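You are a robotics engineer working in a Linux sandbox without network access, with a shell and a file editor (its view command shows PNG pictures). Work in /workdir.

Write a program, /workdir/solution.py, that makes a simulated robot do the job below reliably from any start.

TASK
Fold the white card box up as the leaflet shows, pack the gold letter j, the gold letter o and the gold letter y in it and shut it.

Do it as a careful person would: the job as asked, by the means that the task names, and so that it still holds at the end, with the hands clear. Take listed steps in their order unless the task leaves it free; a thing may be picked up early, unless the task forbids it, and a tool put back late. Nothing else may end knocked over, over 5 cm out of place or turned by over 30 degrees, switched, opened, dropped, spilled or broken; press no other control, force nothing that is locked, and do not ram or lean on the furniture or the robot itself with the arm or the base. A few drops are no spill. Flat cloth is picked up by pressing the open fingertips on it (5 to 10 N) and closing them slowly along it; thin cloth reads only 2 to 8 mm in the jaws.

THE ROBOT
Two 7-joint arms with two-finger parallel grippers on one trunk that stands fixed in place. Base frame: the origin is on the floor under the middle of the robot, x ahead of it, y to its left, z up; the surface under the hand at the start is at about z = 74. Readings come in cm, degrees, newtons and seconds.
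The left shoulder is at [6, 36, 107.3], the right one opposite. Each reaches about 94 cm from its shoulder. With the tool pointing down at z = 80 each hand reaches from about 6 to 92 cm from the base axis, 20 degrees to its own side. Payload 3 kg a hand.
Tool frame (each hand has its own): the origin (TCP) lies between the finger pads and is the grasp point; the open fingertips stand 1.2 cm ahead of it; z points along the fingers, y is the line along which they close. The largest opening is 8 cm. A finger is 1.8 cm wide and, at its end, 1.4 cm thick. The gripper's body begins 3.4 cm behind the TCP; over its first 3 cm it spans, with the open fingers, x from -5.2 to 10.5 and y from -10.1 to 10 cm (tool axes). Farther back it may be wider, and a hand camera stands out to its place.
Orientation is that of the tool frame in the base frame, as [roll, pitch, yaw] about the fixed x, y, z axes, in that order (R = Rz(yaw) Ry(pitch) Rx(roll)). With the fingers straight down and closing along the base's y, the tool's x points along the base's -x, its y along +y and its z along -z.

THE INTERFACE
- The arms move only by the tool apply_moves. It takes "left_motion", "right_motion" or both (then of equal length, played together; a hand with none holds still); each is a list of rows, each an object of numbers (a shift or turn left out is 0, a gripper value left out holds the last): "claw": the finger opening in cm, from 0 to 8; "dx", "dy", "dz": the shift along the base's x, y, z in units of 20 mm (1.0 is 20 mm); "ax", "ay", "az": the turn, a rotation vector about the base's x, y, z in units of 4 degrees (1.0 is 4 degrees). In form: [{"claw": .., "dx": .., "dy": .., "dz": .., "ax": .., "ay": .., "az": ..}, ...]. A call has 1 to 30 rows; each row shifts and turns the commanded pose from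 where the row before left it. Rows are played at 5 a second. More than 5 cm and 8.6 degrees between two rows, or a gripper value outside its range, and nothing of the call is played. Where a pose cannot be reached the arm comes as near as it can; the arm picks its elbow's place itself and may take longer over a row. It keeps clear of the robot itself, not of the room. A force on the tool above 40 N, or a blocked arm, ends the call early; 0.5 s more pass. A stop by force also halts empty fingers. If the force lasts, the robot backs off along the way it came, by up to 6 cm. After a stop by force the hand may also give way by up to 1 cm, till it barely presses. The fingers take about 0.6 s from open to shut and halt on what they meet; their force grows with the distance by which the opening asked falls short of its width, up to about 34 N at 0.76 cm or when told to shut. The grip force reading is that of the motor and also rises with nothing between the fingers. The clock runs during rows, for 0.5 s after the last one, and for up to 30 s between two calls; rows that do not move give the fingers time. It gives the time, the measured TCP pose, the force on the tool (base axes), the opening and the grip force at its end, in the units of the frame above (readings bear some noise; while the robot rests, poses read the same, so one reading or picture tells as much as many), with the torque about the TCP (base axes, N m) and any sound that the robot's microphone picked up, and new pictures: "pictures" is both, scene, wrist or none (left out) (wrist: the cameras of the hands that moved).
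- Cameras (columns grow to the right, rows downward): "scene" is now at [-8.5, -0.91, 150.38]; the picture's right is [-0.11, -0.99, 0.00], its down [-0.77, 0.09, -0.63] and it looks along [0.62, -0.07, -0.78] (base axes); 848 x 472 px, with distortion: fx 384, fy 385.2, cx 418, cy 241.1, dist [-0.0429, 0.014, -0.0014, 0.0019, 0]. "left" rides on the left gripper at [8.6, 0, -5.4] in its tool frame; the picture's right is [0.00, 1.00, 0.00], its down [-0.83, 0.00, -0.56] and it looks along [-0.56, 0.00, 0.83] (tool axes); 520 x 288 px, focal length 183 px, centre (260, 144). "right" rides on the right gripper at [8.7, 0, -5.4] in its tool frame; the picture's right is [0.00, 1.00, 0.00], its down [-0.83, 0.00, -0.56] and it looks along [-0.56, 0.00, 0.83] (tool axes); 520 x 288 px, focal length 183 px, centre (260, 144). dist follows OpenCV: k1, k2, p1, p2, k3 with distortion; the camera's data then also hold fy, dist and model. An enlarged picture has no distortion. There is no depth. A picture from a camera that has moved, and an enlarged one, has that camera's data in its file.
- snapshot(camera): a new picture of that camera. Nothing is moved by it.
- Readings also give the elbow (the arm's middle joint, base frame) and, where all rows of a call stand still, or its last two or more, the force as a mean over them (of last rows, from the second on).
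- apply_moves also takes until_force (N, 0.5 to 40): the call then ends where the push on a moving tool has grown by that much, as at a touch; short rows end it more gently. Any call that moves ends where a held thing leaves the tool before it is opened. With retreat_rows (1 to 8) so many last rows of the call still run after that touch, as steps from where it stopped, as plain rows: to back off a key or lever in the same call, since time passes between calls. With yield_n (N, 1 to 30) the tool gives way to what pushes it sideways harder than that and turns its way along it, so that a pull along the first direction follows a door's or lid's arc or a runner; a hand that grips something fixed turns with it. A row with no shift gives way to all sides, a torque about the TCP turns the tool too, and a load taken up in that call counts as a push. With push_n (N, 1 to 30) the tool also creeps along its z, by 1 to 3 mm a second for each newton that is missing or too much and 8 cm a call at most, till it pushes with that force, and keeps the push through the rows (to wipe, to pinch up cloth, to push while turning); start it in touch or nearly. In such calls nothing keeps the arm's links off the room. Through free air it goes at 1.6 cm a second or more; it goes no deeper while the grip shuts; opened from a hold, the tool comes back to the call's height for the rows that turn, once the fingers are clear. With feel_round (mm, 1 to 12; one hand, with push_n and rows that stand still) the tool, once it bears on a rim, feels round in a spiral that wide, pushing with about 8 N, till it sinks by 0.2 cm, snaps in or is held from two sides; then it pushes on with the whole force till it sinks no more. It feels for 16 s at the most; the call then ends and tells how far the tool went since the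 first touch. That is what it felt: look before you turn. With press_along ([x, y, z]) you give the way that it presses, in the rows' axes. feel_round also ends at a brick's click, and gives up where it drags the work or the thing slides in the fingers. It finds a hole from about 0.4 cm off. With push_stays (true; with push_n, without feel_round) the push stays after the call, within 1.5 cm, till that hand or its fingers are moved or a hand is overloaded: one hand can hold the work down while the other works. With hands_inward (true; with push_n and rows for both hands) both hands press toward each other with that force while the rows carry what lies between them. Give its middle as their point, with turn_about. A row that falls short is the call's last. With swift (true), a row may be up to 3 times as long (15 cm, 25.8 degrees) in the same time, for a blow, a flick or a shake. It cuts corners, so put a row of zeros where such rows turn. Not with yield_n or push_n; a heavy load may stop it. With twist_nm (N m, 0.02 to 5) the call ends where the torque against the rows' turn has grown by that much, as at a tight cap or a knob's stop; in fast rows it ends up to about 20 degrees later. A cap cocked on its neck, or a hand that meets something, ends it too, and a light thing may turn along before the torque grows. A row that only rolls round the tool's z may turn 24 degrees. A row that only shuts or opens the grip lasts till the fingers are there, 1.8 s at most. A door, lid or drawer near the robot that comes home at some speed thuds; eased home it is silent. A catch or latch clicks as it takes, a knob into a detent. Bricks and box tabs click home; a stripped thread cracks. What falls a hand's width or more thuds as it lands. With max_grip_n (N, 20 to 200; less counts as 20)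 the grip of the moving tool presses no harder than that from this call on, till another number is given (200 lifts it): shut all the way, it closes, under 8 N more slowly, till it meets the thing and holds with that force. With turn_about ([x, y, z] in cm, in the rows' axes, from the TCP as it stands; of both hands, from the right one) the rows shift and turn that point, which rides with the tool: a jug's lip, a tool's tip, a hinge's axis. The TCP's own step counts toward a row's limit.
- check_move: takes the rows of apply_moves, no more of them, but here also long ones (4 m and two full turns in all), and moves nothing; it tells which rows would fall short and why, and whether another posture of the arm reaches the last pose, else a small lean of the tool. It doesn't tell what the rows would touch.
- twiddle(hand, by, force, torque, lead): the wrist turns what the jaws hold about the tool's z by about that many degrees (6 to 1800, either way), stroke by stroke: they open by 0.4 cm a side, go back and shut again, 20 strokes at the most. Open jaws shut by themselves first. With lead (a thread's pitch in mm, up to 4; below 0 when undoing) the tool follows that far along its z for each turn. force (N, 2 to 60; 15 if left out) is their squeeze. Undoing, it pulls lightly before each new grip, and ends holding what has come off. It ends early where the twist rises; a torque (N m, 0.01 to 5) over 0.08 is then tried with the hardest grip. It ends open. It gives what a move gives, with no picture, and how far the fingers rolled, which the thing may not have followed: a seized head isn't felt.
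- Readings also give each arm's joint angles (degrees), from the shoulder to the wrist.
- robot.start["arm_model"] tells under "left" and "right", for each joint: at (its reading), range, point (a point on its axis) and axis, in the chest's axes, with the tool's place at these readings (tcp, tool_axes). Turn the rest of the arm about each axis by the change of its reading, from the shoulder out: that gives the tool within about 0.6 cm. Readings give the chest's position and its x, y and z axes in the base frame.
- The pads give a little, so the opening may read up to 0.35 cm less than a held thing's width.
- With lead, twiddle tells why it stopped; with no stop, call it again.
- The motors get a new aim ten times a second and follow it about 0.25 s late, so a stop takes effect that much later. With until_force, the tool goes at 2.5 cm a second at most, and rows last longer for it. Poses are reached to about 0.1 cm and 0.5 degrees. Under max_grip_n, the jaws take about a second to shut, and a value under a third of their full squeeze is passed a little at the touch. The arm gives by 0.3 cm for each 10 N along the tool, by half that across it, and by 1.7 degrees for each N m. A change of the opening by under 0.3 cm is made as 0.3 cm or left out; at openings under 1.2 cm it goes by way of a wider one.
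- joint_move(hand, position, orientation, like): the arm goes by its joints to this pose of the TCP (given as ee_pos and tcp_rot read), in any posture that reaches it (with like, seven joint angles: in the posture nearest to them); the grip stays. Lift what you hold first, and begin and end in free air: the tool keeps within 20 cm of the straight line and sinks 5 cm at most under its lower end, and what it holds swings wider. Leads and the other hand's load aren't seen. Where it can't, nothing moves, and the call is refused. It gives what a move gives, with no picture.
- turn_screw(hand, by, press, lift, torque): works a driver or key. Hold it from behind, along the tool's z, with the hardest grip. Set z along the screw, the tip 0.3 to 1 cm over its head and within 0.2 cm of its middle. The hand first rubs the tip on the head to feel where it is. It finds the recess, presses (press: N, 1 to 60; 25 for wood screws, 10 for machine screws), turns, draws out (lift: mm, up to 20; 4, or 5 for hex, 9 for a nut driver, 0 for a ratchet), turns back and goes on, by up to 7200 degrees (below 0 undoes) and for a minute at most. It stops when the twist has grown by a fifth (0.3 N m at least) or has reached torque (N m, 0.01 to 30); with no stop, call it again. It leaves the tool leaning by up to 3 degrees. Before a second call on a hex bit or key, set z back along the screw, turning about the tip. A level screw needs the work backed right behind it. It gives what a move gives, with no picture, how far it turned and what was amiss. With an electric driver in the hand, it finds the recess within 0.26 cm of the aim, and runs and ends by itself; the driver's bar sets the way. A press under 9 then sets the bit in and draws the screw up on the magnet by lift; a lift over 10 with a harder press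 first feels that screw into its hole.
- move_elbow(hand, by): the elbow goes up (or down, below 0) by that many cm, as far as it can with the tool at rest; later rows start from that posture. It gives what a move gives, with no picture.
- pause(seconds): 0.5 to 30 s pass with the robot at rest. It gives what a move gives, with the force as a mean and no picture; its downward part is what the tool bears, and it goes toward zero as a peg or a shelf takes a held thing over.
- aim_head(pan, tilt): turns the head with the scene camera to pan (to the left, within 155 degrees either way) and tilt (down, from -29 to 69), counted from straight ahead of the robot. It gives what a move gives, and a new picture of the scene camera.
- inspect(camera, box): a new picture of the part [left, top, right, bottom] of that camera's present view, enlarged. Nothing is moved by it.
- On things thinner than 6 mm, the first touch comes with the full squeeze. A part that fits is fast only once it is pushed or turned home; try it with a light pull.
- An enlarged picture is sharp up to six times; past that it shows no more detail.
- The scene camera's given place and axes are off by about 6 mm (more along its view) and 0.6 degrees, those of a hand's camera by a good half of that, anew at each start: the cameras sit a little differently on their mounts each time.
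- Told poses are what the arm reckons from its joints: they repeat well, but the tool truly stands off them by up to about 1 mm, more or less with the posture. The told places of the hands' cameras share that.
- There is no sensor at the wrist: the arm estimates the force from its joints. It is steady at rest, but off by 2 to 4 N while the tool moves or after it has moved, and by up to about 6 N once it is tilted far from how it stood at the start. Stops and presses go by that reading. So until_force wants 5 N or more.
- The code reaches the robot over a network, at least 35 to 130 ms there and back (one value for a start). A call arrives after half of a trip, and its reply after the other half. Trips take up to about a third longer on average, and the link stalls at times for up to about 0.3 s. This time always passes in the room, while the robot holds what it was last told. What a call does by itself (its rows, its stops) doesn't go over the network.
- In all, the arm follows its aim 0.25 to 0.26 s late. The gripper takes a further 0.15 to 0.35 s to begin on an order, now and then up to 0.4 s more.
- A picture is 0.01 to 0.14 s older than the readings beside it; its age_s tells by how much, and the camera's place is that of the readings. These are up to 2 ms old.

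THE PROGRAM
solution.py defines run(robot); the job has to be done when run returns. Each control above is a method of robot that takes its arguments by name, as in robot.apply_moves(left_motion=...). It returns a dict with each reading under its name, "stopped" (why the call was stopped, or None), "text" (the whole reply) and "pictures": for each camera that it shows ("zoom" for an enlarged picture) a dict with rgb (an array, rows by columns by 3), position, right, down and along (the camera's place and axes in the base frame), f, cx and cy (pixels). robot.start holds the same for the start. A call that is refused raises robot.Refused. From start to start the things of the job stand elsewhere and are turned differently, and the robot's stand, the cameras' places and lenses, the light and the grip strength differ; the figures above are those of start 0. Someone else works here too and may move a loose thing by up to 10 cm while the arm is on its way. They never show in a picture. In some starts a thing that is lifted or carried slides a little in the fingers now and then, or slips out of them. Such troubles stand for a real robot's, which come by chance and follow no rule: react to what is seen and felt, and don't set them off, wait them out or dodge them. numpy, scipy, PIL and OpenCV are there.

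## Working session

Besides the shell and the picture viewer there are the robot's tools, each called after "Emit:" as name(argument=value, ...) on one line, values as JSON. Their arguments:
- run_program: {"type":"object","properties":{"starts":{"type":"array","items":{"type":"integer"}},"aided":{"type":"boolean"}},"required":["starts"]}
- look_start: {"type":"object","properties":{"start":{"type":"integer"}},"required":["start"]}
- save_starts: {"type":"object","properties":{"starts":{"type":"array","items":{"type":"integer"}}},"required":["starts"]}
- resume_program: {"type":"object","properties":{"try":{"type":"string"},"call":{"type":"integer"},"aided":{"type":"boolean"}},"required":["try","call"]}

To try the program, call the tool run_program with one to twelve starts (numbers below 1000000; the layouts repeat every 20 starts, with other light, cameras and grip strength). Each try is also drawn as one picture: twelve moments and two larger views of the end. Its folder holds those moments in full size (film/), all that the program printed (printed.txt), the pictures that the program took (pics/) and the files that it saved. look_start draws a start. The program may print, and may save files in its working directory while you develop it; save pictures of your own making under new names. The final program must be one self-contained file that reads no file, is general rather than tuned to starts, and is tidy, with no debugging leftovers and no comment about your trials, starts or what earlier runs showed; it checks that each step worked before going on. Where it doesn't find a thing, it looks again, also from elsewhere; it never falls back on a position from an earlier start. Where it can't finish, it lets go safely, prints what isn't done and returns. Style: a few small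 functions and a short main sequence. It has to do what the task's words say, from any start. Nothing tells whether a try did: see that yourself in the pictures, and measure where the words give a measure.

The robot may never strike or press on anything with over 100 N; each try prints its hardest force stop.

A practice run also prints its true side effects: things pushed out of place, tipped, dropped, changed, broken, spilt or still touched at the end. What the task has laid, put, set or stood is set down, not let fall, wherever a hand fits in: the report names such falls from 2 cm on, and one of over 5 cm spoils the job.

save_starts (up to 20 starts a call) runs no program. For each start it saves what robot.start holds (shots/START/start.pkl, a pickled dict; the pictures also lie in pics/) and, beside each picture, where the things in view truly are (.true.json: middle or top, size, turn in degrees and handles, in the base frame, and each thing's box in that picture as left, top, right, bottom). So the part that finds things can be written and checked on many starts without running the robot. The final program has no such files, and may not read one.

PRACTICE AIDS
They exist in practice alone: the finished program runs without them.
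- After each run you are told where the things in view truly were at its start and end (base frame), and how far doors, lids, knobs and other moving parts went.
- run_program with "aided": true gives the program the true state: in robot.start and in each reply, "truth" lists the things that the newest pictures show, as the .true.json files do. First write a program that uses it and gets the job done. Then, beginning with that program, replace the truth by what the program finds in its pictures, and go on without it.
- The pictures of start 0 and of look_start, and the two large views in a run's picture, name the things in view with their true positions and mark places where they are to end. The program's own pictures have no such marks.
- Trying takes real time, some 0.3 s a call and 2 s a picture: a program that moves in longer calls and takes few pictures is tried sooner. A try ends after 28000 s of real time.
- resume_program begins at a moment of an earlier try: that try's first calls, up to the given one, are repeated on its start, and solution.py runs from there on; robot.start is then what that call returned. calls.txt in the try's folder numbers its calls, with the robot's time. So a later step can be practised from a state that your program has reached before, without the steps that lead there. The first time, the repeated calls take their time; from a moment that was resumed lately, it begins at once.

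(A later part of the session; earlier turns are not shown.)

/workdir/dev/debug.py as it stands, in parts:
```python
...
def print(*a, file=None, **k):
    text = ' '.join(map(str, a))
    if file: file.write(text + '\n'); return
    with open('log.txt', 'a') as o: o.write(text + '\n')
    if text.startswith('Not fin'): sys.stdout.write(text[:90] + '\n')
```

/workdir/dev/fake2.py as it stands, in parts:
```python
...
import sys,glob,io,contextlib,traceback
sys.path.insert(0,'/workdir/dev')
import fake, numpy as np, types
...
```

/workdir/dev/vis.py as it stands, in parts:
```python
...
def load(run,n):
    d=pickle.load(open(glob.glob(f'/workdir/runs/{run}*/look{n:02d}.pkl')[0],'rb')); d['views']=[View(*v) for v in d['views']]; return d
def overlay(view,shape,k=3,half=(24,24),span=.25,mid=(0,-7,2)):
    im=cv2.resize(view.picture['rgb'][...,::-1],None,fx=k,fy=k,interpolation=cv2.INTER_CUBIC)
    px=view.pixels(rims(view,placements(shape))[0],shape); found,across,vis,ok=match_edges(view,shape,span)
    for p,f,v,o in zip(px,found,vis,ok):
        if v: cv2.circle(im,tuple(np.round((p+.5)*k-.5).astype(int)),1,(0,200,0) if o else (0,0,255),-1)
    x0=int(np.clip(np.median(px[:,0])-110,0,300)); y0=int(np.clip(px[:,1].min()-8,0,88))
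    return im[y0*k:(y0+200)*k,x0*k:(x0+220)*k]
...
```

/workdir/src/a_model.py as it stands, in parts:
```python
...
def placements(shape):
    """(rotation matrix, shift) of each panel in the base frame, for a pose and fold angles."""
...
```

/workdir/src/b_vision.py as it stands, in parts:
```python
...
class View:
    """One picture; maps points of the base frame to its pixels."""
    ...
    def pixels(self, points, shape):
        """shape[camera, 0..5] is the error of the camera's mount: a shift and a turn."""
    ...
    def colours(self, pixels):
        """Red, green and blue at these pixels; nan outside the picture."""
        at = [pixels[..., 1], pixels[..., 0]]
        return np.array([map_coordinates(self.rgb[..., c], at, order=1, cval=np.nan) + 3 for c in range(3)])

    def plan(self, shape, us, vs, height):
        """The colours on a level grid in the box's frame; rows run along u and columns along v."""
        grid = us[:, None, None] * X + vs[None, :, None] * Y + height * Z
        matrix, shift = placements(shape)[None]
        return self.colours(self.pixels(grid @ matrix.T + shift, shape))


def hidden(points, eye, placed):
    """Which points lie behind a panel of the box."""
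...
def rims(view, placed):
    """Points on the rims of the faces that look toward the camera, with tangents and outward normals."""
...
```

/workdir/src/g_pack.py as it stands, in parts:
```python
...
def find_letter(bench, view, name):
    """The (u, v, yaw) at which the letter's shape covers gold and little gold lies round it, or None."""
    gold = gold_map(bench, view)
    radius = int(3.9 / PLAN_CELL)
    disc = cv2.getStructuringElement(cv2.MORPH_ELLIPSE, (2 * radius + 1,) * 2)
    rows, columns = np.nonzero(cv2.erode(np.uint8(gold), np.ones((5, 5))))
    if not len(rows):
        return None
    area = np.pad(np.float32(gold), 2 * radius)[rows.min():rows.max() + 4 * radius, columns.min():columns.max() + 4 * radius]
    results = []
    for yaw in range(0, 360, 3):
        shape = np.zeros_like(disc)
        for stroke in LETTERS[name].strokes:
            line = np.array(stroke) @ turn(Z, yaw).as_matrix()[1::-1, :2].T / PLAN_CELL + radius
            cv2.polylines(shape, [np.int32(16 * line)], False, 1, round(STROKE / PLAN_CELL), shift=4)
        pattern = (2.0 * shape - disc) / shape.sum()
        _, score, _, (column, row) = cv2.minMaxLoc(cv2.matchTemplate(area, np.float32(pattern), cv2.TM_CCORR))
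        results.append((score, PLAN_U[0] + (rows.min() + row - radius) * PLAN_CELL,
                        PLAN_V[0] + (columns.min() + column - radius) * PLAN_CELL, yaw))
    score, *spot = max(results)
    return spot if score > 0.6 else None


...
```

Emit:
run_program(starts=[20,12,10,15,3,9], aided=true)

```text
start 20: the program ran to its end; ended at 509 s after 222 calls; force stops 0; side effects: none; picture: runs/064_start20/film.png
truly, at the start (base frame, cm): white card box middle [56.5, -11.9, 75.3], turned 177.0 degrees; gold letter j middle [72.7, 12.4, 76.0], turned -86.0 degrees; white card box inside top [56.5, -12.1, 75.5], turned 177.0 degrees; gold letter o middle [58.1, 14.6, 76.0], turned -97.0 degrees; gold letter y middle [49.2, 15.1, 76.0], turned -148.0 degrees; red t-shirt middle [76.0, 37.5, 77.6], its own corners (two of the hem, then the upper outer ends) [[75.6, 45.4, 74.5], [76.4, 38.2, 74.5], [66.2, 32.6, 74.5], [83.7, 43.0, 74.5]], the middle of its top edge [73.7, 29.1, 74.9], 20% lying open; shirt basket middle [75.1, 37.8, 78.0], turned -180.0 degrees; white card box inner wall middle [57.3, 4.8, 75.3], turned to -0.0 degrees (shut 90.0, open 0.0); white card box wall top middle [57.2, 1.9, 75.3], turned to -0.0 degrees (shut 90.0, open 0.0); white card box back wall middle [56.0, -22.7, 75.3], turned to -0.0 degrees (shut 90.0, open 0.0); white card box right back ear middle [44.7, -22.1, 75.3], turned to 0.0 degrees (shut 90.0, open 0.0); white card box lid middle [55.5, -33.0, 75.3], turned to 0.0 degrees (shut 90.0, open 0.0); white card box right lid wing middle [45.3, -32.9, 75.3], turned to 0.0 degrees (shut 90.0, open 0.0); white card box front wall middle [57.0, -1.1, 75.3], turned to -0.0 degrees (shut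 90.0, open 0.0); white card box right side middle [45.2, -11.4, 75.3], turned to -0.0 degrees (shut 90.0, open 0.0); white card box left back ear middle [67.3, -23.2, 75.3], turned to 0.0 degrees (shut 90.0, open 0.0)
truly, at the end (base frame, cm): white card box middle [53.0, -11.8, 75.3], turned 179.0 degrees; gold letter j middle [72.7, 12.4, 76.0], turned -86.0 degrees; white card box inside top [53.0, -12.0, 75.5], turned 179.0 degrees; gold letter o middle [58.1, 14.6, 76.0], turned -97.0 degrees; gold letter y middle [49.3, 15.1, 76.0], turned -148.0 degrees; white card box inner wall middle [53.2, -2.7, 81.2], turned to 71.7 degrees (shut 90.0, open 0.0); white card box wall top middle [53.3, -0.3, 79.9], turned to 33.7 degrees (shut 90.0, open 0.0); white card box front wall middle [53.2, -2.0, 77.5], turned to 51.9 degrees (shut 90.0, open 0.0); white card box right front ear middle [47.2, -3.7, 78.3], turned to 88.1 degrees (shut 90.0, open 0.0); white card box left front ear middle [59.1, -3.9, 78.2], turned to 85.8 degrees (shut 90.0, open 0.0); white card box right side middle [44.1, -11.6, 78.0], turned to 84.6 degrees (shut 90.0, open 0.0); white card box left side middle [61.8, -12.0, 78.0], turned to 85.8 degrees (shut 90.0, open 0.0); white card box lid middle [52.4, -32.9, 75.4], turned to -0.2 degrees (shut 90.0, open 0.0); white card box lid flap middle [52.2, -42.7, 75.4], turned to 0.0 degrees (shut 90.0, open 0.0); white card box right lid wing middle [42.2, -33.0, 75.4], turned to 0.0 degrees (shut 90.0, open 0.0); white card box left lid wing middle [62.7, -33.5, 75.4], turned to 1.3 degrees (shut 90.0, open 0.0)
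truly, parts that move: white card box inner wall turns from 90 (shut) to 0 (open) degrees: -0 at the start, -0 to 122.6 on the way, 71.7 at the end; white card box wall top turns from 90 (shut) to 0 (open) degrees: -0 at the start, -0.4 to 60.3 on the way, 33.7 at the end; white card box back wall turns from 90 (shut) to 0 (open) degrees: -0 at the start, -0.3 to 0.6 on the way, 0.2 at the end; white card box right back ear turns from 90 (shut) to 0 (open) degrees: 0 at the start, -15.9 to 151.4 on the way, 87.6 at the end; white card box lid turns from 90 (shut) to 0 (open) degrees: 0 at the start, -0.2 to 0.1 on the way, -0.2 at the end; white card box right lid wing turns from 90 (shut) to 0 (open) degrees: 0 at the start, 0 to 0 on the way, 0 at the end; white card box front wall turns from 90 (shut) to 0 (open) degrees: -0 at the start, -0.1 to 90.6 on the way, 51.9 at the end; white card box right side turns from 90 (shut) to 0 (open) degrees: -0 at the start, -2.2 to 143.4 on the way, 84.6 at the end
Not finished: could not lock front wall

start 12: the program ran to its end; ended at 231 s after 95 calls; force stops 0; side effects: none; picture: runs/064_start12/film.png
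truly, at the start (base frame, cm): white card box middle [43.1, -17.3, 75.3], turned -180.0 degrees; gold letter j middle [62.0, 9.6, 76.0], turned -70.0 degrees; white card box inside top [43.1, -17.5, 75.5], turned -180.0 degrees; gold letter o middle [52.8, 8.9, 76.0], turned -25.0 degrees; gold letter y middle [32.3, 12.4, 76.0], turned 42.0 degrees; red t-shirt middle [66.0, 32.5, 77.6], its own corners (two of the hem, then the upper outer ends) [[65.6, 40.4, 74.5], [66.4, 33.2, 74.5], [56.2, 27.6, 74.5], [73.7, 38.0, 74.5]], the middle of its top edge [63.7, 24.1, 74.9], 20% lying open; shirt basket middle [65.1, 32.8, 78.0], turned -180.0 degrees; white card box back wall middle [43.1, -28.1, 75.3], turned to -0.0 degrees (shut 90.0, open 0.0); white card box left back ear middle [54.4, -28.1, 75.3], turned to 0.0 degrees (shut 90.0, open 0.0); white card box lid middle [43.1, -38.4, 75.3], turned to 0.0 degrees (shut 90.0, open 0.0); white card box left lid wing middle [53.4, -38.8, 75.3], turned to 0.0 degrees (shut 90.0, open 0.0); box leaflet middle [69.6, -20.0, 88.5], turned -90.0 degrees; packing board middle [53.9, -20.0, 74.6], turned -90.0 degrees; white card box left side middle [54.4, -17.3, 75.3], turned to -0.0 degrees (shut 90.0, open 0.0); white card box right back ear middle [31.8, -28.1, 75.3], turned to 0.0 degrees (shut 90.0, open 0.0); white card box right lid wing middle [32.9, -38.8, 75.3], turned to 0.0 degrees (shut 90.0, open 0.0)
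truly, at the end (base frame, cm): white card box middle [42.4, -17.4, 75.4], turned -178.0 degrees; gold letter j middle [62.1, 9.6, 76.0], turned -70.0 degrees; white card box inside top [42.4, -17.6, 75.5], turned -178.0 degrees; gold letter o middle [52.8, 8.9, 76.0], turned -25.0 degrees; gold letter y middle [32.3, 12.4, 76.0], turned 42.0 degrees; white card box right front ear middle [32.7, -7.0, 78.0], turned to -11.6 degrees (shut 90.0, open 0.0); white card box wall top middle [41.9, -3.6, 75.4], turned to -0.4 degrees (shut 90.0, open 0.0); white card box inner wall middle [41.8, -0.6, 75.3], turned to 0.4 degrees (shut 90.0, open 0.0); white card box front wall middle [42.0, -6.6, 75.4], turned to -0.0 degrees (shut 90.0, open 0.0); white card box left front ear middle [53.0, -6.3, 76.5], turned to 0.0 degrees (shut 90.0, open 0.0); white card box right side middle [33.6, -17.7, 78.0], turned to 87.8 degrees (shut 90.0, open 0.0); white card box lid flap middle [43.5, -48.3, 75.3], turned to 0.0 degrees (shut 90.0, open 0.0); white card box lid middle [43.1, -38.5, 75.3], turned to -0.0 degrees (shut 90.0, open 0.0); white card box left side middle [53.4, -17.0, 76.5], turned to 26.0 degrees (shut 90.0, open 0.0); white card box right lid wing middle [32.9, -39.2, 75.3], turned to 0.0 degrees (shut 90.0, open 0.0); white card box left lid wing middle [53.4, -38.5, 75.3], turned to 0.0 degrees (shut 90.0, open 0.0)
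truly, parts that move: white card box back wall turns from 90 (shut) to 0 (open) degrees: -0 at the start, -0 to -0 on the way, 0 at the end; white card box left back ear turns from 90 (shut) to 0 (open) degrees: 0 at the start, 0 to 0.1 on the way, 0 at the end; white card box lid turns from 90 (shut) to 0 (open) degrees: 0 at the start, 0 to 0 on the way, -0 at the end; white card box left lid wing turns from 90 (shut) to 0 (open) degrees: 0 at the start, 0 to 0 on the way, 0 at the end; white card box left side turns from 90 (shut) to 0 (open) degrees: -0 at the start, -0 to 59.1 on the way, 26 at the end; white card box right back ear turns from 90 (shut) to 0 (open) degrees: 0 at the start, -26.4 to 0.1 on the way, -11.9 at the end; white card box right lid wing turns from 90 (shut) to 0 (open) degrees: 0 at the start, 0 to 0 on the way, 0 at the end; white card box lid flap turns from 90 (shut) to 0 (open) degrees: 0 at the start, 0 to 0 on the way, 0 at the end
Not finished: could not stand side

start 10: the program ran to its end; ended at 735 s after 314 calls; force stops 0; side effects: order j was dropped, not set down; gold letter j was let fall 18 cm into its place; picture: runs/064_start10/film.png
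truly, at the start (base frame, cm): white card box middle [68.0, -19.8, 75.3], turned -174.0 degrees; gold letter j middle [82.9, 12.5, 76.0], turned -110.0 degrees; white card box inside top [68.0, -19.9, 75.5], turned -174.0 degrees; gold letter o middle [67.8, 4.3, 76.0], turned 161.0 degrees; gold letter y middle [51.9, 0.1, 76.0], turned -76.0 degrees; white card box right back ear middle [57.9, -31.7, 75.3], turned to 0.0 degrees (shut 90.0, open 0.0); white card box right side middle [56.7, -21.0, 75.3], turned to -0.0 degrees (shut 90.0, open 0.0); white card box back wall middle [69.1, -30.5, 75.3], turned to -0.0 degrees (shut 90.0, open 0.0); white card box right lid wing middle [60.1, -42.2, 75.3], turned to 0.0 degrees (shut 90.0, open 0.0); white card box right front ear middle [55.6, -10.3, 75.3], turned to -0.0 degrees (shut 90.0, open 0.0); white card box lid middle [70.2, -40.8, 75.3], turned to 0.0 degrees (shut 90.0, open 0.0); white card box front wall middle [66.8, -9.0, 75.3], turned to -0.0 degrees (shut 90.0, open 0.0); white card box wall top middle [66.5, -6.0, 75.3], turned to -0.0 degrees (shut 90.0, open 0.0); white card box inner wall middle [66.1, -3.1, 75.3], turned to -0.0 degrees (shut 90.0, open 0.0); white card box left back ear middle [80.3, -29.2, 75.3], turned to 0.0 degrees (shut 90.0, open 0.0); packing board middle [79.0, -21.3, 74.6], turned -84.0 degrees
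truly, at the end (base frame, cm): white card box middle [60.1, -17.0, 75.3], turned 175.0 degrees; gold letter j middle [60.0, -12.6, 76.3], turned -86.0 degrees; white card box inside top [60.1, -17.1, 75.5], turned 175.0 degrees; gold letter o middle [67.9, 4.3, 76.0], turned 161.0 degrees; gold letter y middle [51.7, 0.3, 76.0], turned -76.0 degrees; white card box lid flap middle [57.7, -42.1, 88.7], turned to 61.4 degrees (shut 90.0, open 0.0); white card box right lid wing middle [50.1, -34.4, 84.0], turned to 87.5 degrees (shut 90.0, open 0.0); white card box left lid wing middle [66.6, -36.0, 84.0], turned to 88.1 degrees (shut 90.0, open 0.0); white card box lid middle [58.3, -36.1, 82.1], turned to 6.7 degrees (shut 90.0, open 0.0); white card box wall top middle [60.8, -9.1, 80.7], turned to 84.5 degrees (shut 90.0, open 0.0); white card box front wall middle [60.8, -8.8, 78.0], turned to 89.5 degrees (shut 90.0, open 0.0); white card box inner wall middle [60.8, -9.5, 78.1], turned to 94.7 degrees (shut 90.0, open 0.0); white card box left side middle [68.7, -17.8, 78.0], turned to 89.4 degrees (shut 90.0, open 0.0); white card box back wall middle [59.1, -27.4, 76.6], turned to 27.7 degrees (shut 90.0, open 0.0); white card box left back ear middle [65.1, -25.6, 78.0], turned to 84.6 degrees (shut 90.0, open 0.0); white card box right back ear middle [53.6, -24.4, 78.1], turned to 87.0 degrees (shut 90.0, open 0.0)
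truly, parts that move: white card box right back ear turns from 90 (shut) to 0 (open) degrees: 0 at the start, -13.2 to 149.6 on the way, 87 at the end; white card box right side turns from 90 (shut) to 0 (open) degrees: -0 at the start, -2.1 to 142.4 on the way, 88.9 at the end; white card box back wall turns from 90 (shut) to 0 (open) degrees: -0 at the start, -2.2 to 35.2 on the way, 27.7 at the end; white card box right lid wing turns from 90 (shut) to 0 (open) degrees: 0 at the start, 0 to 146.9 on the way, 87.5 at the end; white card box right front ear turns from 90 (shut) to 0 (open) degrees: -0 at the start, -13 to 148.8 on the way, 89.6 at the end; white card box lid turns from 90 (shut) to 0 (open) degrees: 0 at the start, -1 to 20.1 on the way, 6.7 at the end; white card box front wall turns from 90 (shut) to 0 (open) degrees: -0 at the start, -0 to 90.5 on the way, 89.5 at the end; white card box wall top turns from 90 (shut) to 0 (open) degrees: -0 at the start, -0.4 to 98.1 on the way, 84.5 at the end
Not finished: the letter j is nowhere to be seen

start 15: the program ran to its end; ended at 529 s after 233 calls; force stops 0; side effects: none; picture: runs/064_start15/film.png
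truly, at the start (base frame, cm): white card box middle [47.0, -5.7, 75.3], turned 174.0 degrees; gold letter j middle [60.8, 18.8, 76.0], turned -147.0 degrees; white card box inside top [47.0, -5.9, 75.5], turned 174.0 degrees; gold letter o middle [49.7, 17.6, 76.0], turned -141.0 degrees; gold letter y middle [38.1, 22.5, 76.0], turned 47.0 degrees; box leaflet middle [73.1, -10.9, 88.5], turned -96.0 degrees; white card box left back ear middle [57.2, -17.5, 75.3], turned to 0.0 degrees (shut 90.0, open 0.0); white card box left side middle [58.3, -6.8, 75.3], turned to -0.0 degrees (shut 90.0, open 0.0); packing board middle [57.5, -9.4, 74.6], turned -96.0 degrees; white card box back wall middle [45.9, -16.5, 75.3], turned to -0.0 degrees (shut 90.0, open 0.0); white card box left lid wing middle [55.1, -28.1, 75.3], turned to 0.0 degrees (shut 90.0, open 0.0); white card box left front ear middle [59.3, 3.9, 75.3], turned to -0.0 degrees (shut 90.0, open 0.0); red t-shirt middle [66.0, 42.5, 77.6], its own corners (two of the hem, then the upper outer ends) [[65.6, 50.4, 74.5], [66.4, 43.2, 74.5], [56.2, 37.6, 74.5], [73.7, 48.0, 74.5]], the middle of its top edge [63.7, 34.1, 74.9], 20% lying open; shirt basket middle [65.1, 42.8, 78.0], turned 180.0 degrees; white card box lid middle [44.9, -26.7, 75.3], turned to 0.0 degrees (shut 90.0, open 0.0); white card box front wall middle [48.0, 5.1, 75.3], turned to -0.0 degrees (shut 90.0, open 0.0)
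truly, at the end (base frame, cm): white card box middle [45.8, -5.9, 75.3], turned 178.0 degrees; gold letter j middle [60.8, 18.8, 76.0], turned -147.0 degrees; white card box inside top [45.8, -6.1, 75.5], turned 178.0 degrees; gold letter o middle [49.8, 17.6, 76.0], turned -141.0 degrees; gold letter y middle [38.1, 22.5, 76.0], turned 47.0 degrees; white card box inner wall middle [46.2, 3.1, 81.2], turned to 71.6 degrees (shut 90.0, open 0.0); white card box wall top middle [46.3, 5.5, 79.9], turned to 33.9 degrees (shut 90.0, open 0.0); white card box front wall middle [46.2, 3.9, 77.4], turned to 51.8 degrees (shut 90.0, open 0.0); white card box right front ear middle [40.1, 2.3, 78.3], turned to 87.2 degrees (shut 90.0, open 0.0); white card box left front ear middle [52.0, 1.8, 78.2], turned to 86.4 degrees (shut 90.0, open 0.0); white card box left side middle [54.6, -6.3, 78.0], turned to 86.3 degrees (shut 90.0, open 0.0); white card box right side middle [36.8, -5.6, 78.0], turned to 83.7 degrees (shut 90.0, open 0.0); white card box lid middle [44.9, -27.0, 75.4], turned to -0.2 degrees (shut 90.0, open 0.0); white card box lid flap middle [44.5, -36.9, 75.4], turned to 0.0 degrees (shut 90.0, open 0.0); white card box right lid wing middle [34.6, -26.9, 75.4], turned to 0.2 degrees (shut 90.0, open 0.0); white card box left lid wing middle [55.1, -27.8, 75.4], turned to 1.4 degrees (shut 90.0, open 0.0)
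truly, parts that move: white card box left back ear turns from 90 (shut) to 0 (open) degrees: 0 at the start, -23.4 to 148.2 on the way, 86 at the end; white card box left side turns from 90 (shut) to 0 (open) degrees: -0 at the start, -0 to 146.3 on the way, 86.3 at the end; white card box back wall turns from 90 (shut) to 0 (open) degrees: -0 at the start, -0.2 to 0.5 on the way, 0.2 at the end; white card box left lid wing turns from 90 (shut) to 0 (open) degrees: 0 at the start, 0 to 1.4 on the way, 1.4 at the end; white card box left front ear turns from 90 (shut) to 0 (open) degrees: -0 at the start, -23.1 to 148.7 on the way, 86.4 at the end; white card box lid turns from 90 (shut) to 0 (open) degrees: 0 at the start, -0.2 to 0.2 on the way, -0.2 at the end; white card box front wall turns from 90 (shut) to 0 (open) degrees: -0 at the start, -0.2 to 90.8 on the way, 51.8 at the end; white card box lid flap turns from 90 (shut) to 0 (open) degrees: 0 at the start, 0 to 0 on the way, 0 at the end
Not finished: could not lock front wall

start 3: the program ran to its end; ended at 526 s after 229 calls; force stops 0; side effects: none; picture: runs/064_start3/film.png
truly, at the start (base frame, cm): white card box middle [62.8, -24.3, 75.3], turned -176.0 degrees; gold letter j middle [74.5, 3.3, 76.0], turned -164.0 degrees; white card box inside top [62.8, -24.5, 75.5], turned -176.0 degrees; gold letter o middle [82.1, 9.2, 76.0], turned -3.0 degrees; gold letter y middle [52.4, 8.1, 76.0], turned 74.0 degrees; white card box back wall middle [63.5, -35.1, 75.3], turned to -0.0 degrees (shut 90.0, open 0.0); white card box right back ear middle [52.3, -35.8, 75.3], turned to 0.0 degrees (shut 90.0, open 0.0); white card box right side middle [51.5, -25.1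, 75.3], turned to 0.0 degrees (shut 90.0, open 0.0); white card box lid middle [64.3, -45.4, 75.3], turned to -0.0 degrees (shut 90.0, open 0.0); white card box right lid wing middle [54.1, -46.4, 75.3], turned to 0.0 degrees (shut 90.0, open 0.0); white card box left back ear middle [74.8, -34.2, 75.3], turned to 0.0 degrees (shut 90.0, open 0.0); white card box left side middle [74.1, -23.5, 75.3], turned to -0.0 degrees (shut 90.0, open 0.0); white card box front wall middle [62.0, -13.5, 75.3], turned to -0.0 degrees (shut 90.0, open 0.0); white card box left lid wing middle [74.5, -45.0, 75.3], turned to 0.0 degrees (shut 90.0, open 0.0); white card box right front ear middle [50.7, -14.4, 75.3], turned to -0.0 degrees (shut 90.0, open 0.0); white card box wall top middle [61.8, -10.5, 75.3], turned to -0.0 degrees (shut 90.0, open 0.0)
truly, at the end (base frame, cm): white card box middle [59.4, -25.2, 75.3], turned -172.0 degrees; gold letter j middle [74.6, 3.3, 76.0], turned -164.0 degrees; white card box inside top [59.4, -25.4, 75.5], turned -172.0 degrees; gold letter o middle [82.1, 9.2, 76.0], turned -3.0 degrees; gold letter y middle [52.4, 8.0, 76.0], turned 74.0 degrees; white card box inner wall middle [58.2, -16.3, 81.2], turned to 71.7 degrees (shut 90.0, open 0.0); white card box wall top middle [57.9, -13.9, 79.9], turned to 33.7 degrees (shut 90.0, open 0.0); white card box front wall middle [58.1, -15.5, 77.5], turned to 51.9 degrees (shut 90.0, open 0.0); white card box right front ear middle [52.5, -18.1, 78.2], turned to 87.2 degrees (shut 90.0, open 0.0); white card box left front ear middle [64.2, -16.4, 78.2], turned to 84.4 degrees (shut 90.0, open 0.0); white card box right side middle [50.6, -26.4, 78.0], turned to 86.1 degrees (shut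 90.0, open 0.0); white card box left side middle [68.2, -24.1, 78.0], turned to 85.0 degrees (shut 90.0, open 0.0); white card box lid middle [62.2, -46.2, 75.4], turned to -0.2 degrees (shut 90.0, open 0.0); white card box lid flap middle [63.4, -55.9, 75.3], turned to -0.0 degrees (shut 90.0, open 0.0); white card box right lid wing middle [52.0, -47.9, 75.4], turned to 0.0 degrees (shut 90.0, open 0.0); white card box left lid wing middle [72.4, -45.2, 75.4], turned to 1.3 degrees (shut 90.0, open 0.0)
truly, parts that move: white card box back wall turns from 90 (shut) to 0 (open) degrees: -0 at the start, -0.4 to 0.8 on the way, 0.2 at the end; white card box right back ear turns from 90 (shut) to 0 (open) degrees: 0 at the start, -18.2 to 148.5 on the way, 85.8 at the end; white card box right side turns from 90 (shut) to 0 (open) degrees: 0 at the start, -4.6 to 144.3 on the way, 86.1 at the end; white card box lid turns from 90 (shut) to 0 (open) degrees: -0 at the start, -0.2 to 0.1 on the way, -0.2 at the end; white card box right lid wing turns from 90 (shut) to 0 (open) degrees: 0 at the start, 0 to 0 on the way, 0 at the end; white card box left back ear turns from 90 (shut) to 0 (open) degrees: 0 at the start, -17.5 to 147.1 on the way, 84.7 at the end; white card box left side turns from 90 (shut) to 0 (open) degrees: -0 at the start, -0 to 144.1 on the way, 85 at the end; white card box front wall turns from 90 (shut) to 0 (open) degrees: -0 at the start, -0.1 to 90.6 on the way, 51.9 at the end
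Not finished: could not lock front wall

start 9: the program ran to its end; ended at 890 s after 368 calls; force stops 0; side effects: order j was dropped, not set down; gold letter j was let fall 17 cm into its place; picture: runs/064_start9/film.png
truly, at the start (base frame, cm): white card box middle [51.1, -10.6, 75.3], turned 175.0 degrees; gold letter j middle [61.5, 24.3, 76.0], turned -28.0 degrees; white card box inside top [51.1, -10.8, 75.5], turned 175.0 degrees; gold letter o middle [49.4, 24.5, 76.0], turned -91.0 degrees; gold letter y middle [36.7, 22.4, 76.0], turned 98.0 degrees; white card box back wall middle [50.2, -21.4, 75.3], turned to -0.0 degrees (shut 90.0, open 0.0); white card box left side middle [62.4, -11.5, 75.3], turned to -0.0 degrees (shut 90.0, open 0.0); white card box left back ear middle [61.5, -22.3, 75.3], turned to 0.0 degrees (shut 90.0, open 0.0); white card box right side middle [39.9, -9.6, 75.3], turned to -0.0 degrees (shut 90.0, open 0.0); white card box right back ear middle [39.0, -20.3, 75.3], turned to 0.0 degrees (shut 90.0, open 0.0); packing board middle [61.5, -4.1, 74.6], turned -87.0 degrees; white card box front wall middle [52.1, 0.2, 75.3], turned to -0.0 degrees (shut 90.0, open 0.0); white card box lid middle [49.3, -31.6, 75.3], turned to 0.0 degrees (shut 90.0, open 0.0); box leaflet middle [77.1, -3.2, 88.5], turned -87.0 degrees; white card box left front ear middle [63.3, -0.8, 75.3], turned to -0.0 degrees (shut 90.0, open 0.0); white card box wall top middle [52.3, 3.2, 75.3], turned to -0.0 degrees (shut 90.0, open 0.0)
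truly, at the end (base frame, cm): white card box middle [50.0, -11.5, 75.3], turned 179.0 degrees; gold letter j middle [49.5, -7.8, 76.3], turned -63.0 degrees; white card box inside top [50.0, -11.7, 75.5], turned 179.0 degrees; gold letter o middle [46.8, 17.3, 76.0], turned -97.0 degrees; gold letter y middle [36.7, 22.4, 76.0], turned 98.0 degrees; white card box lid flap middle [49.6, -36.3, 89.2], turned to 61.1 degrees (shut 90.0, open 0.0); white card box right lid wing middle [41.4, -29.4, 84.4], turned to 86.8 degrees (shut 90.0, open 0.0); white card box left lid wing middle [57.9, -29.6, 84.4], turned to 89.5 degrees (shut 90.0, open 0.0); white card box lid middle [49.7, -30.4, 82.5], turned to 5.7 degrees (shut 90.0, open 0.0); white card box wall top middle [50.1, -3.7, 80.7], turned to 80.5 degrees (shut 90.0, open 0.0); white card box front wall middle [50.1, -3.3, 78.0], turned to 89.5 degrees (shut 90.0, open 0.0); white card box back wall middle [49.8, -22.0, 76.7], turned to 30.4 degrees (shut 90.0, open 0.0); white card box inner wall middle [50.1, -4.1, 78.1], turned to 98.6 degrees (shut 90.0, open 0.0); white card box left back ear middle [55.6, -19.6, 78.1], turned to 86.3 degrees (shut 90.0, open 0.0); white card box right back ear middle [44.1, -19.3, 78.1], turned to 88.9 degrees (shut 90.0, open 0.0); box leaflet middle [77.1, -3.3, 88.5], turned -87.0 degrees
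truly, parts that move: white card box back wall turns from 90 (shut) to 0 (open) degrees: -0 at the start, -0.2 to 34.9 on the way, 30.4 at the end; white card box left side turns from 90 (shut) to 0 (open) degrees: -0 at the start, -0 to 145.1 on the way, 88.9 at the end; white card box left back ear turns from 90 (shut) to 0 (open) degrees: 0 at the start, -20 to 148.2 on the way, 86.3 at the end; white card box right side turns from 90 (shut) to 0 (open) degrees: -0 at the start, -0.1 to 142.1 on the way, 88.8 at the end; white card box right back ear turns from 90 (shut) to 0 (open) degrees: 0 at the start, -12.6 to 152.6 on the way, 88.9 at the end; white card box front wall turns from 90 (shut) to 0 (open) degrees: -0 at the start, -0.2 to 90.6 on the way, 89.5 at the end; white card box lid turns from 90 (shut) to 0 (open) degrees: 0 at the start, -1 to 16.5 on the way, 5.7 at the end; white card box left front ear turns from 90 (shut) to 0 (open) degrees: -0 at the start, -19.7 to 150.8 on the way, 89.6 at the end
Not finished: could not pack the letter o
```

```bash
cd /workdir; python3 dev/log.py 064
```

```text
== 3: surv z75.15 look 27 <32 lift_side [park:455 l would meet the other arm 0.3/0.0]> 26 84 <58 stand_sid sN:3/84> 86 84 87 86 84 85 -0/8/28 43/10/25 52/31/71 <174 lock_fron [lock_front_wall:661 l would meet the other arm 0.4/0.0]> 52/33/71 <191 lock_fron [lock_front_wall:661 l would meet the other arm 0.4/0.0]> 52/33/72 52/34/72 <225 lock_fron [lock_front_wall:661 l would meet the other arm 1.0/0.0]> {Not finished: could not lock front wall}
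== 9: surv z75.15 look 26 26 83 85 87 89 88 86 0/29/5 45/30/3 90/78/101 0/7 <180 raise_lid back:38/0 release_front:675 click, click> 0/4/55 <193 fold_wing back:38/0> look <200 look back:38/0> 0/5/54 <213 fold_wing back:35/0> look 35/6/63 <237 fold_flap back:9/35> -0/2/90 -0/2/87 <269 crease_wi rF23@crease_wing:812> 0/6 <283 raise_fol back:30/0> {284 j 11.1,36.2,330 true 11.1,36.0,0.8,333 t0 yaw-90} {285 j 11.2,36.1,330 true 11.1,36.0,0.8,333 t0 yaw-50} {While packing the letter j: the fingers missed it} {291 j None true 11.5,35.9,0.8,326 t0 yaw-90} {292 j 11.5,36.1,324 true 11.5,35.9,0.8,326 t0 yaw-90} {293 j 11.7,36.0,324 true 11.5,35.9,0.8,326 t0 yaw-56} {While packing the letter j: the fingers missed it} {299 j -0.4,3.6,300 true -0.5,3.7,1.1,298 t0 yaw-90 picture_from:986 thud} {300 o -0.9,36.1,264 true -1.0,35.9,0.8,270 t0 yaw-90} {301 o -0.9,36.1,264 true -1.0,35.9,0.8,270 t0 yaw-6} {While packing the letter o: the fingers missed it} {307 o None true -1.0,36.2,0.8,268 t0 yaw-90} {308 o -0.9,36.4,264 true -1.0,36.2,0.8,268 t0 yaw-90} {309 o -0.9,36.4,264 true -1.0,36.2,0.8,268 t0 yaw-6} {While packing the letter o: the fingers missed it} {315 o None true -1.1,36.4,0.8,268 t0 yaw-90} {316 o -0.9,36.6,264 true -1.1,36.4,0.8,268 t0 yaw-90} {317 o -0.9,36.6,264 true -1.1,36.4,0.8,268 t0 yaw-6} {While packing the letter o: the fingers missed it} {323 o None true -3.6,28.8,0.8,268 t0 yaw-90} {324 o -3.7,28.8,276 true -3.6,28.8,0.8,268 t0 yaw-90} {325 o -3.7,28.8,276 true -3.6,28.8,0.8,268 t0 yaw-174} {While packing the letter o: the fingers missed it} {331 o None true -3.6,29.0,0.8,267 t0 yaw-90} {332 o -3.6,29.1,279 true -3.6,29.0,0.8,267 t0 yaw-90} {333 o -3.7,29.0,276 true -3.6,29.0,0.8,267 t0 yaw-171} {While packing the letter o: the fingers missed it} {339 o None true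 -3.7,29.1,0.8,263 t0 yaw-90} {340 o -3.7,29.2,267 true -3.7,29.1,0.8,263 t0 yaw-90} {341 o -3.6,29.2,261 true -3.7,29.1,0.8,263 t0 yaw-3} {While packing the letter o: the fingers missed it} {347 o None true -3.6,29.0,0.8,266 t0 yaw-90} {348 o -3.6,29.2,279 true -3.6,29.0,0.8,266 t0 yaw-90} {349 o -3.7,29.1,276 true -3.6,29.0,0.8,266 t0 yaw-171} {While packing the letter o: the fingers missed it} {355 o None true -3.6,29.0,0.8,265 t0 yaw-90} {356 o -3.6,29.1,276 true -3.6,29.0,0.8,265 t0 yaw-90} {357 o -3.6,29.1,276 true -3.6,29.0,0.8,265 t0 yaw-174} {While packing the letter o: the fingers missed it} {363 o None true -3.5,28.8,0.8,264 t0 yaw-90} {364 o -3.5,29.0,279 true -3.5,28.8,0.8,264 t0 yaw-90} {Not finished: could not pack the letter o}
== 10: surv z75.15 look 24 <32 lift_side [park:455 l would meet the other arm 1.3/0.0]> 27 84 85 87 87 85 85 -0/28/6 43/30/4 90/80/100 <163 lock_fron C [lock_front_wall:661 l would meet the other arm 0.7/0.0]> look 34/8 34/6/54 34/6/54 look 33/8/63 <237 fold_flap back:9/33> -0/3/88 <253 crease_wi back:10/-0 lid:-9/3> -0/3/84 -0/3/88 0/7 <299 raise_fol back:28/0> {300 j 20.2,31.6,261 true 20.2,31.4,0.8,255 t0 yaw-90} {301 j 20.3,31.4,261 true 20.2,31.4,0.8,255 t0 yaw-119} {While packing the letter j: the fingers missed it} {307 j None true -0.4,4.3,1.1,279 t0 yaw-90 picture_from:986 thud} {308 j None true -0.4,4.3,1.1,279 t0 yaw-90} {309 j None true -0.4,4.3,1.1,279 t0 yaw-90} {310 j None true -0.4,4.3,1.1,279 t0 yaw-90} {Not finished: the letter j is nowhere to be seen}
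== 12: surv z75.17 look 26 26 85 <58 stand_sid sN:2/85 eNb:2/-8> 87 <69 stand_sid sN:4/87 eNb:3/-10> 88 <80 stand_sid sN:46/88 eNf:0/-11 eNb:3/-12> 88 <91 stand_sid sN:8/88 eNf:-1/-12 eNb:3/-12> {Not finished: could not stand side}
== 15: surv z75.15 look 21 28 27 83 86 87 88 86 86 -0/6/32 45/8/24 51/30/69 52/33/71 52/33/71 52/34/72 {Not finished: could not lock front wall}
== 20: surv z75.15 look 26 28 84 85 88 88 86 86 -0/9/27 44/11/22 52/31/71 52/33/71 52/33/72 52/34/72 {Not finished: could not lock front wall}
```

```bash
cd /workdir
for s in 20 15 3 9 10; do echo $s; grep -E "peel:.* l |hold_side" runs/064_start$s/trace.txt | grep -A7 -B2 -m1 "peel" | cut -c1-62 | sed -n '2p;5,9p' | cut -d' ' -f2- | tr '\n' '|'; echo; done; grep -E "pick_letter|back_off" runs/064_start9/trace.txt | head -18 | cut -c1-70;  grep -E "pick_letter|back_off" runs/064_start10/trace.txt | cut -c1-70; cd dev; python3 - <<'E'
from vis import *
d=load('064_start12',7); print(d['tag'])
ims=[overlay(v,d['shape'],2) for v in d['views']]
L=[pickle.load(open(f,'rb')) for f in sorted(glob.glob('/workdir/runs/064_start10/letter*.pkl'))]
p=[l['view'][1]['rgb'][...,::-1] for l in L[:3]]
top=np.hstack(ims+[np.zeros((400,1560-880,3),'u1')]); top[:288,1040:]=p[0]
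cv2.imwrite('/tmp/m.png',np.vstack([top,np.hstack([p[1],p[2],pickle.load(open(sorted(glob.glob('/workdir/runs/064_start9/letter*.pkl'))[5],'rb'))['view'][1]['rgb'][...,::-1]])]))
E
```

```text
20
hold_side:593 r [ 60.91 -16.69  79.34] F[-2 -3 17] g0.25 q|peel:525 l [54.27  9.34 76.51] F[2 2 0] g0.0 q[-28  57  57|peel:530 l [54.41  9.37 76.54] F[1 2 0] g0.0 q[-28  58  58|peel:532 l [54.47  8.57 76.53] F[ 1  4 -2] g0.0 q[-26  58 |peel:537 l [54.26  3.68 81.9 ] F[2 6 7] g0.0 q[-24  55  62|peel:539 l [54.35  9.56 82.97] F[1 1 1] g0.0 q[-34  52  65|
15
hold_side:593 r [36.56 -9.69 79.35] F[-3 -1 18] g0.26 q[-4|peel:525 l [42.47 16.23 76.53] F[0 0 0] g0.0 q[-44  48  61|peel:530 l [42.46 16.23 76.54] F[0 0 0] g0.0 q[-44  48  61|peel:532 l [42.38 15.52 76.57] F[1 3 1] g0.0 q[-42  48  61|peel:537 l [42.03 10.27 82.14] F[2 3 9] g0.0 q[-42  45  71|peel:539 l [42.48 16.48 83.26] F[1 1 0] g0.0 q[-55  42  76|
3
hold_side:593 r [ 67.47 -28.52  79.38] F[ 1  0 17] g0.23 q|peel:525 l [57.67 -3.47 76.5 ] F[0 1 1] g0.0 q[ -4  62  50|peel:530 l [57.5  -3.53 76.52] F[ 1  2 -1] g0.0 q[ -4  61 |peel:532 l [57.63 -4.44 76.54] F[3 1 0] g0.0 q[ -2  62  49|peel:537 l [58.24 -9.3  81.88] F[0 3 7] g0.0 q[  3  61  51|peel:539 l [57.48 -3.23 82.95] F[ 0 -1  1] g0.0 q[ -7  55 |
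9
hold_side:593 r [ 57.78 -15.55  79.42] F[-3 -2 18] g0.27 q|peel:525 l [52.38 10.72 76.5 ] F[-1 -2  1] g0.0 q[-31  56 |peel:530 l [52.35 10.71 76.52] F[-1 -1  1] g0.0 q[-31  56 |peel:532 l [52.24  9.99 76.56] F[0 1 0] g0.0 q[-30  56  58|peel:537 l [51.99  5.08 82.18] F[-5  5 10] g0.0 q[-28  54 |peel:539 l [52.39 10.92 82.9 ] F[ 1 -2  0] g0.0 q[-37  51 |
10
hold_side:593 r [ 72.65 -23.58  79.4 ] F[-1  0 18] g0.26 q|peel:525 l [62.16  1.2  76.55] F[ 0 -1  1] g0.0 q[ -6  60 |peel:530 l [62.18  1.1  76.56] F[0 0 1] g0.0 q[ -6  60  46|peel:532 l [62.22  0.35 76.55] F[-1  1  0] g0.0 q[ -5  61 |peel:537 l [63.   -4.43 81.77] F[1 2 4] g0.0 q[  0  60  48|peel:539 l [62.18  1.38 82.74] F[-2 -1  0] g0.0 q[ -9  54 |
286 pick_letter:1018 l [62.05 24.24 78.81] F[ 0 -1  0] g7.99 q[-48  59
287 pick_letter:1019 l [62.04 24.17 77.01] F[0 0 0] g7.99 q[-46  61  5
288 pick_letter:1022 l [62.06 24.26 77.02] F[ 0 -1  1] g4.35 q[-46  61
289 back_off:396 l [62.06 24.26 77.01] F[ 0 -1  1] g6.4 q[-46  61  59 
290 back_off:397 l [62.05 24.37 83.99] F[ 1 -2 -3] g6.32 q[-52  55  67
294 pick_letter:1018 l [62.53 24.02 78.77] F[0 0 0] g7.99 q[-48  62  6
295 pick_letter:1019 l [62.52 24.   77.01] F[ 0 -1  1] g7.99 q[-47  63
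296 pick_letter:1022 l [62.51 24.03 77.01] F[ 0 -1  1] g4.16 q[-47  63
297 back_off:396 l [62.52 24.05 76.91] F[-1 -2  1] g6.21 q[-47  64  61
298 back_off:397 l [62.48 24.09 83.82] F[ 0 -2 -2] g6.18 q[-52  58  68
302 pick_letter:1018 l [49.44 24.67 78.77] F[-1 -1  0] g6.48 q[-58  47
303 pick_letter:1019 l [49.42 24.69 77.03] F[ 0 -1  1] g6.48 q[-55  48
304 pick_letter:1022 l [49.5  24.68 77.05] F[-1  0  1] g3.13 q[-55  48
305 back_off:396 l [49.38 24.81 77.03] F[ 0 -2  0] g5.16 q[-55  48  59
306 back_off:397 l [49.3  24.9  84.03] F[ 0 -1 -1] g5.16 q[-66  42  74
310 pick_letter:1018 l [49.47 24.88 78.82] F[-1 -1  0] g6.48 q[-58  47
311 pick_letter:1019 l [49.48 24.87 77.04] F[ 0 -2  2] g6.48 q[-56  48
312 pick_letter:1022 l [49.47 24.89 77.09] F[-1 -1  4] g2.92 q[-56  48
302 pick_letter:1018 l [82.95 12.12 78.89] F[0 0 0] g7.96 q[ -8  80  5
303 pick_letter:1019 l [82.93 12.09 77.14] F[ 1 -2  3] g7.94 q[ -7  82
304 pick_letter:1022 l [82.93 12.13 77.08] F[ 0 -2  4] g4.29 q[ -8  82
305 back_off:396 l [82.86 12.24 77.06] F[ 0 -2  1] g6.32 q[ -8  82  53
306 back_off:397 l [81.87 12.58 83.94] F[ 0 -2  0] g6.31 q[-14  74  57
311 back_off:396 r [ 57.59 -41.96  99.86] F[1 0 0] g7.98 q[-92  53  94
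312 back_off:397 r [ 57.57 -43.   106.63] F[ 0  3 -2] g7.98 q[-95  51 
313 back_off:396 l [ 69.49   0.67 101.05] F[-1  0  0] g8.0 q[  7  55  
314 back_off:397 l [ 69.31  -1.67 107.65] F[0 0 1] g8.0 q[ 19  58  49 
stand_side
```

View /tmp/m.png

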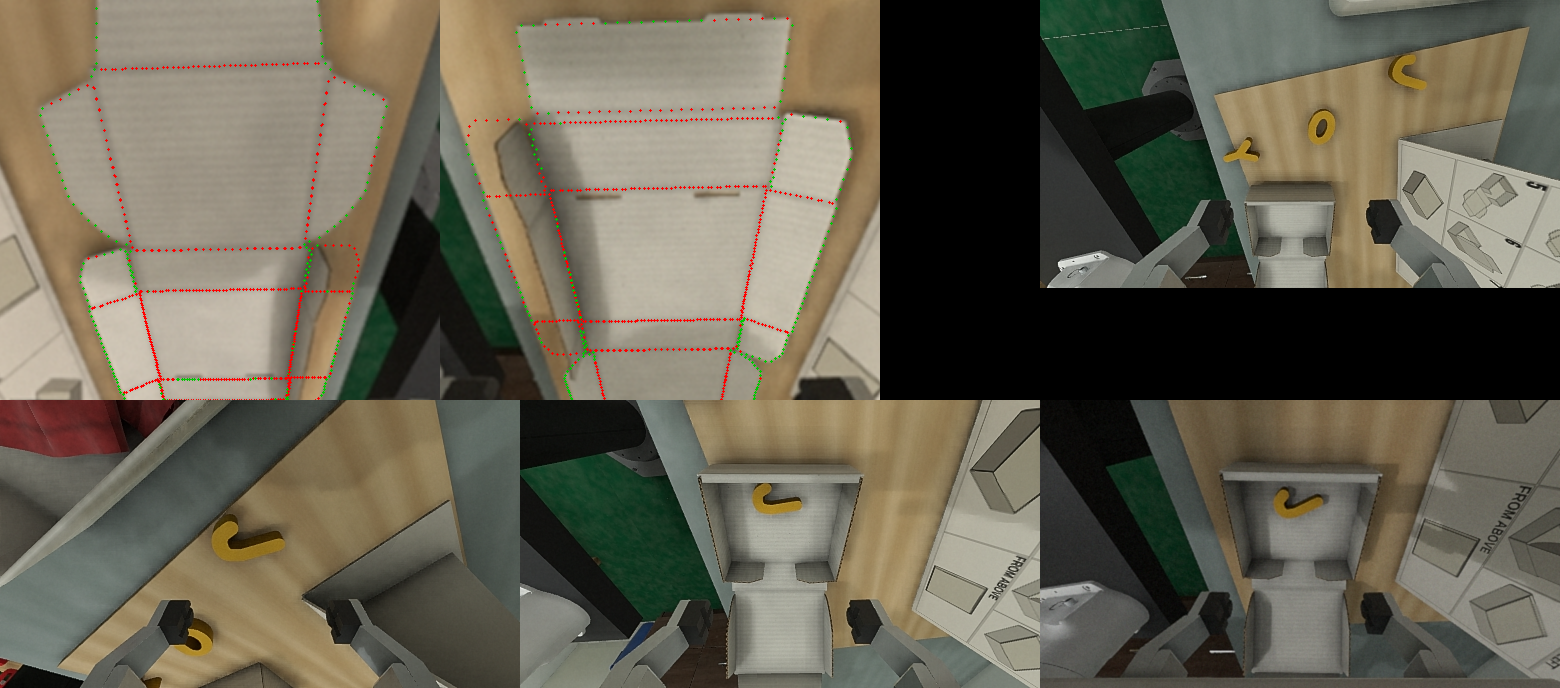

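```bash
cd /workdir/dev; cat > /tmp/w.py <<'E'
import sys; sys.path.insert(0,'/workdir/dev')
from vis import *
for r in sorted(glob.glob('/workdir/runs/064*')):
    out=[]
    for n in (4,8):
        d=load(r.split('/')[-1],n); sh={**d['shape'],**d['true']}
        for v in d['views']:
            pl=placements(sh); p,t,nr=rims(v,pl); q=p-.5*nr; c=v.colours(v.pixels(q,sh)); ok=np.isfinite(c[0])&~hidden(p,v.eye,pl)
            T=np.log(c[2]/c[0])[ok]; w=v.plan(sh,np.arange(-12,12.),np.arange(19.8,20.5,.3),0) if v.camera=='right' else v.plan(sh,np.arange(9.5,13,.5),np.arange(-34,-30,.5),0)
            W=np.log(w[2]/w[0]); out.append('%.2f..%.2f|%.2f'%(*np.percentile(T,[5,50]),np.nanpercentile(W,80)))
    print(r[-7:],*out)
for f in sorted(glob.glob('/workdir/runs/064*/letter*.pkl')):
    d=pickle.load(open(f,'rb'))
    if int(f[-6:-4])>(36 if 'start9' in f else 99): continue
    class B: shape=d['shape']; white=d['white']
    import types; src=open('/workdir/src/g_pack.py').read().replace("return spot if score > 0.6 else None","return score,*spot"); exec(src)
    print(f[-20:-4],*['%s %.2f@%.0f,%.0f'%(n,*(find_letter(B,View(*d['view']),n) or [0]*4)[:3]) for n in 'joy'])
E
python3 /tmp/w.py
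```

```text
start10 -0.10..-0.05|-0.18 -0.16..-0.07|-0.43 -0.15..-0.06|-0.18 -0.18..-0.08|-0.42
start12 -0.24..-0.13|-0.40 -0.21..-0.13|-0.51 -0.29..-0.15|-0.36 -0.25..-0.15|-0.52
start15 -0.12..-0.02|-0.24 -0.10..-0.03|-0.38 -0.14..-0.03|-0.24 -0.11..-0.03|-0.39
start20 -0.14..-0.06|-0.25 -0.08..0.00|-0.36 -0.15..-0.07|-0.20 -0.07..-0.00|-0.36
_start3 -0.16..-0.09|-0.22 -0.03..0.00|0.10 -0.18..-0.09|-0.26 -0.09..-0.00|0.10
_start9 -0.15..-0.06|-0.28 -0.10..-0.05|0.06 -0.18..-0.07|-0.26 -0.14..-0.06|0.05
start10/letter26 j 0.69@20,32 o 0.63@6,22 y 0.51@-10,16
start10/letter27 j 0.69@20,31 o 0.46@20,31 y 0.49@17,32
start10/letter28 j 0.54@-0,4 o 0.36@-0,4 y 0.39@-3,3
start10/letter29 j 0.38@6,22 o 0.60@6,22 y 0.50@-10,16
start10/letter30 j 0.45@6,22 o 0.65@6,22 y 0.56@-10,16
start10/letter31 j 0.39@6,22 o 0.62@6,22 y 0.50@-10,16
_start9/letter25 j 0.72@11,36 o 0.69@-1,36 y 0.57@-14,34
_start9/letter26 j 0.74@11,36 o 0.64@-1,36 y 0.53@10,33
_start9/letter27 j 0.00@0,0 o 0.00@0,0 y 0.00@0,0
_start9/letter28 j 0.72@11,36 o 0.68@-1,36 y 0.54@-14,34
_start9/letter29 j 0.75@12,36 o 0.74@-1,36 y 0.53@11,33
_start9/letter30 j 0.61@-0,4 o 0.41@-0,4 y 0.45@-3,1
_start9/letter31 j 0.43@-1,36 o 0.68@-1,36 y 0.55@-13,34
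_start9/letter32 j 0.47@-1,36 o 0.76@-1,36 y 0.54@-4,36
_start9/letter33 j 0.59@-0,4 o 0.40@-0,4 y 0.44@-3,1
_start9/letter34 j 0.43@-1,37 o 0.68@-1,36 y 0.53@-14,34
_start9/letter35 j 0.46@-1,36 o 0.76@-1,36 y 0.53@-4,36
_start9/letter36 j 0.57@-1,4 o 0.39@-0,4 y 0.42@-3,1
```

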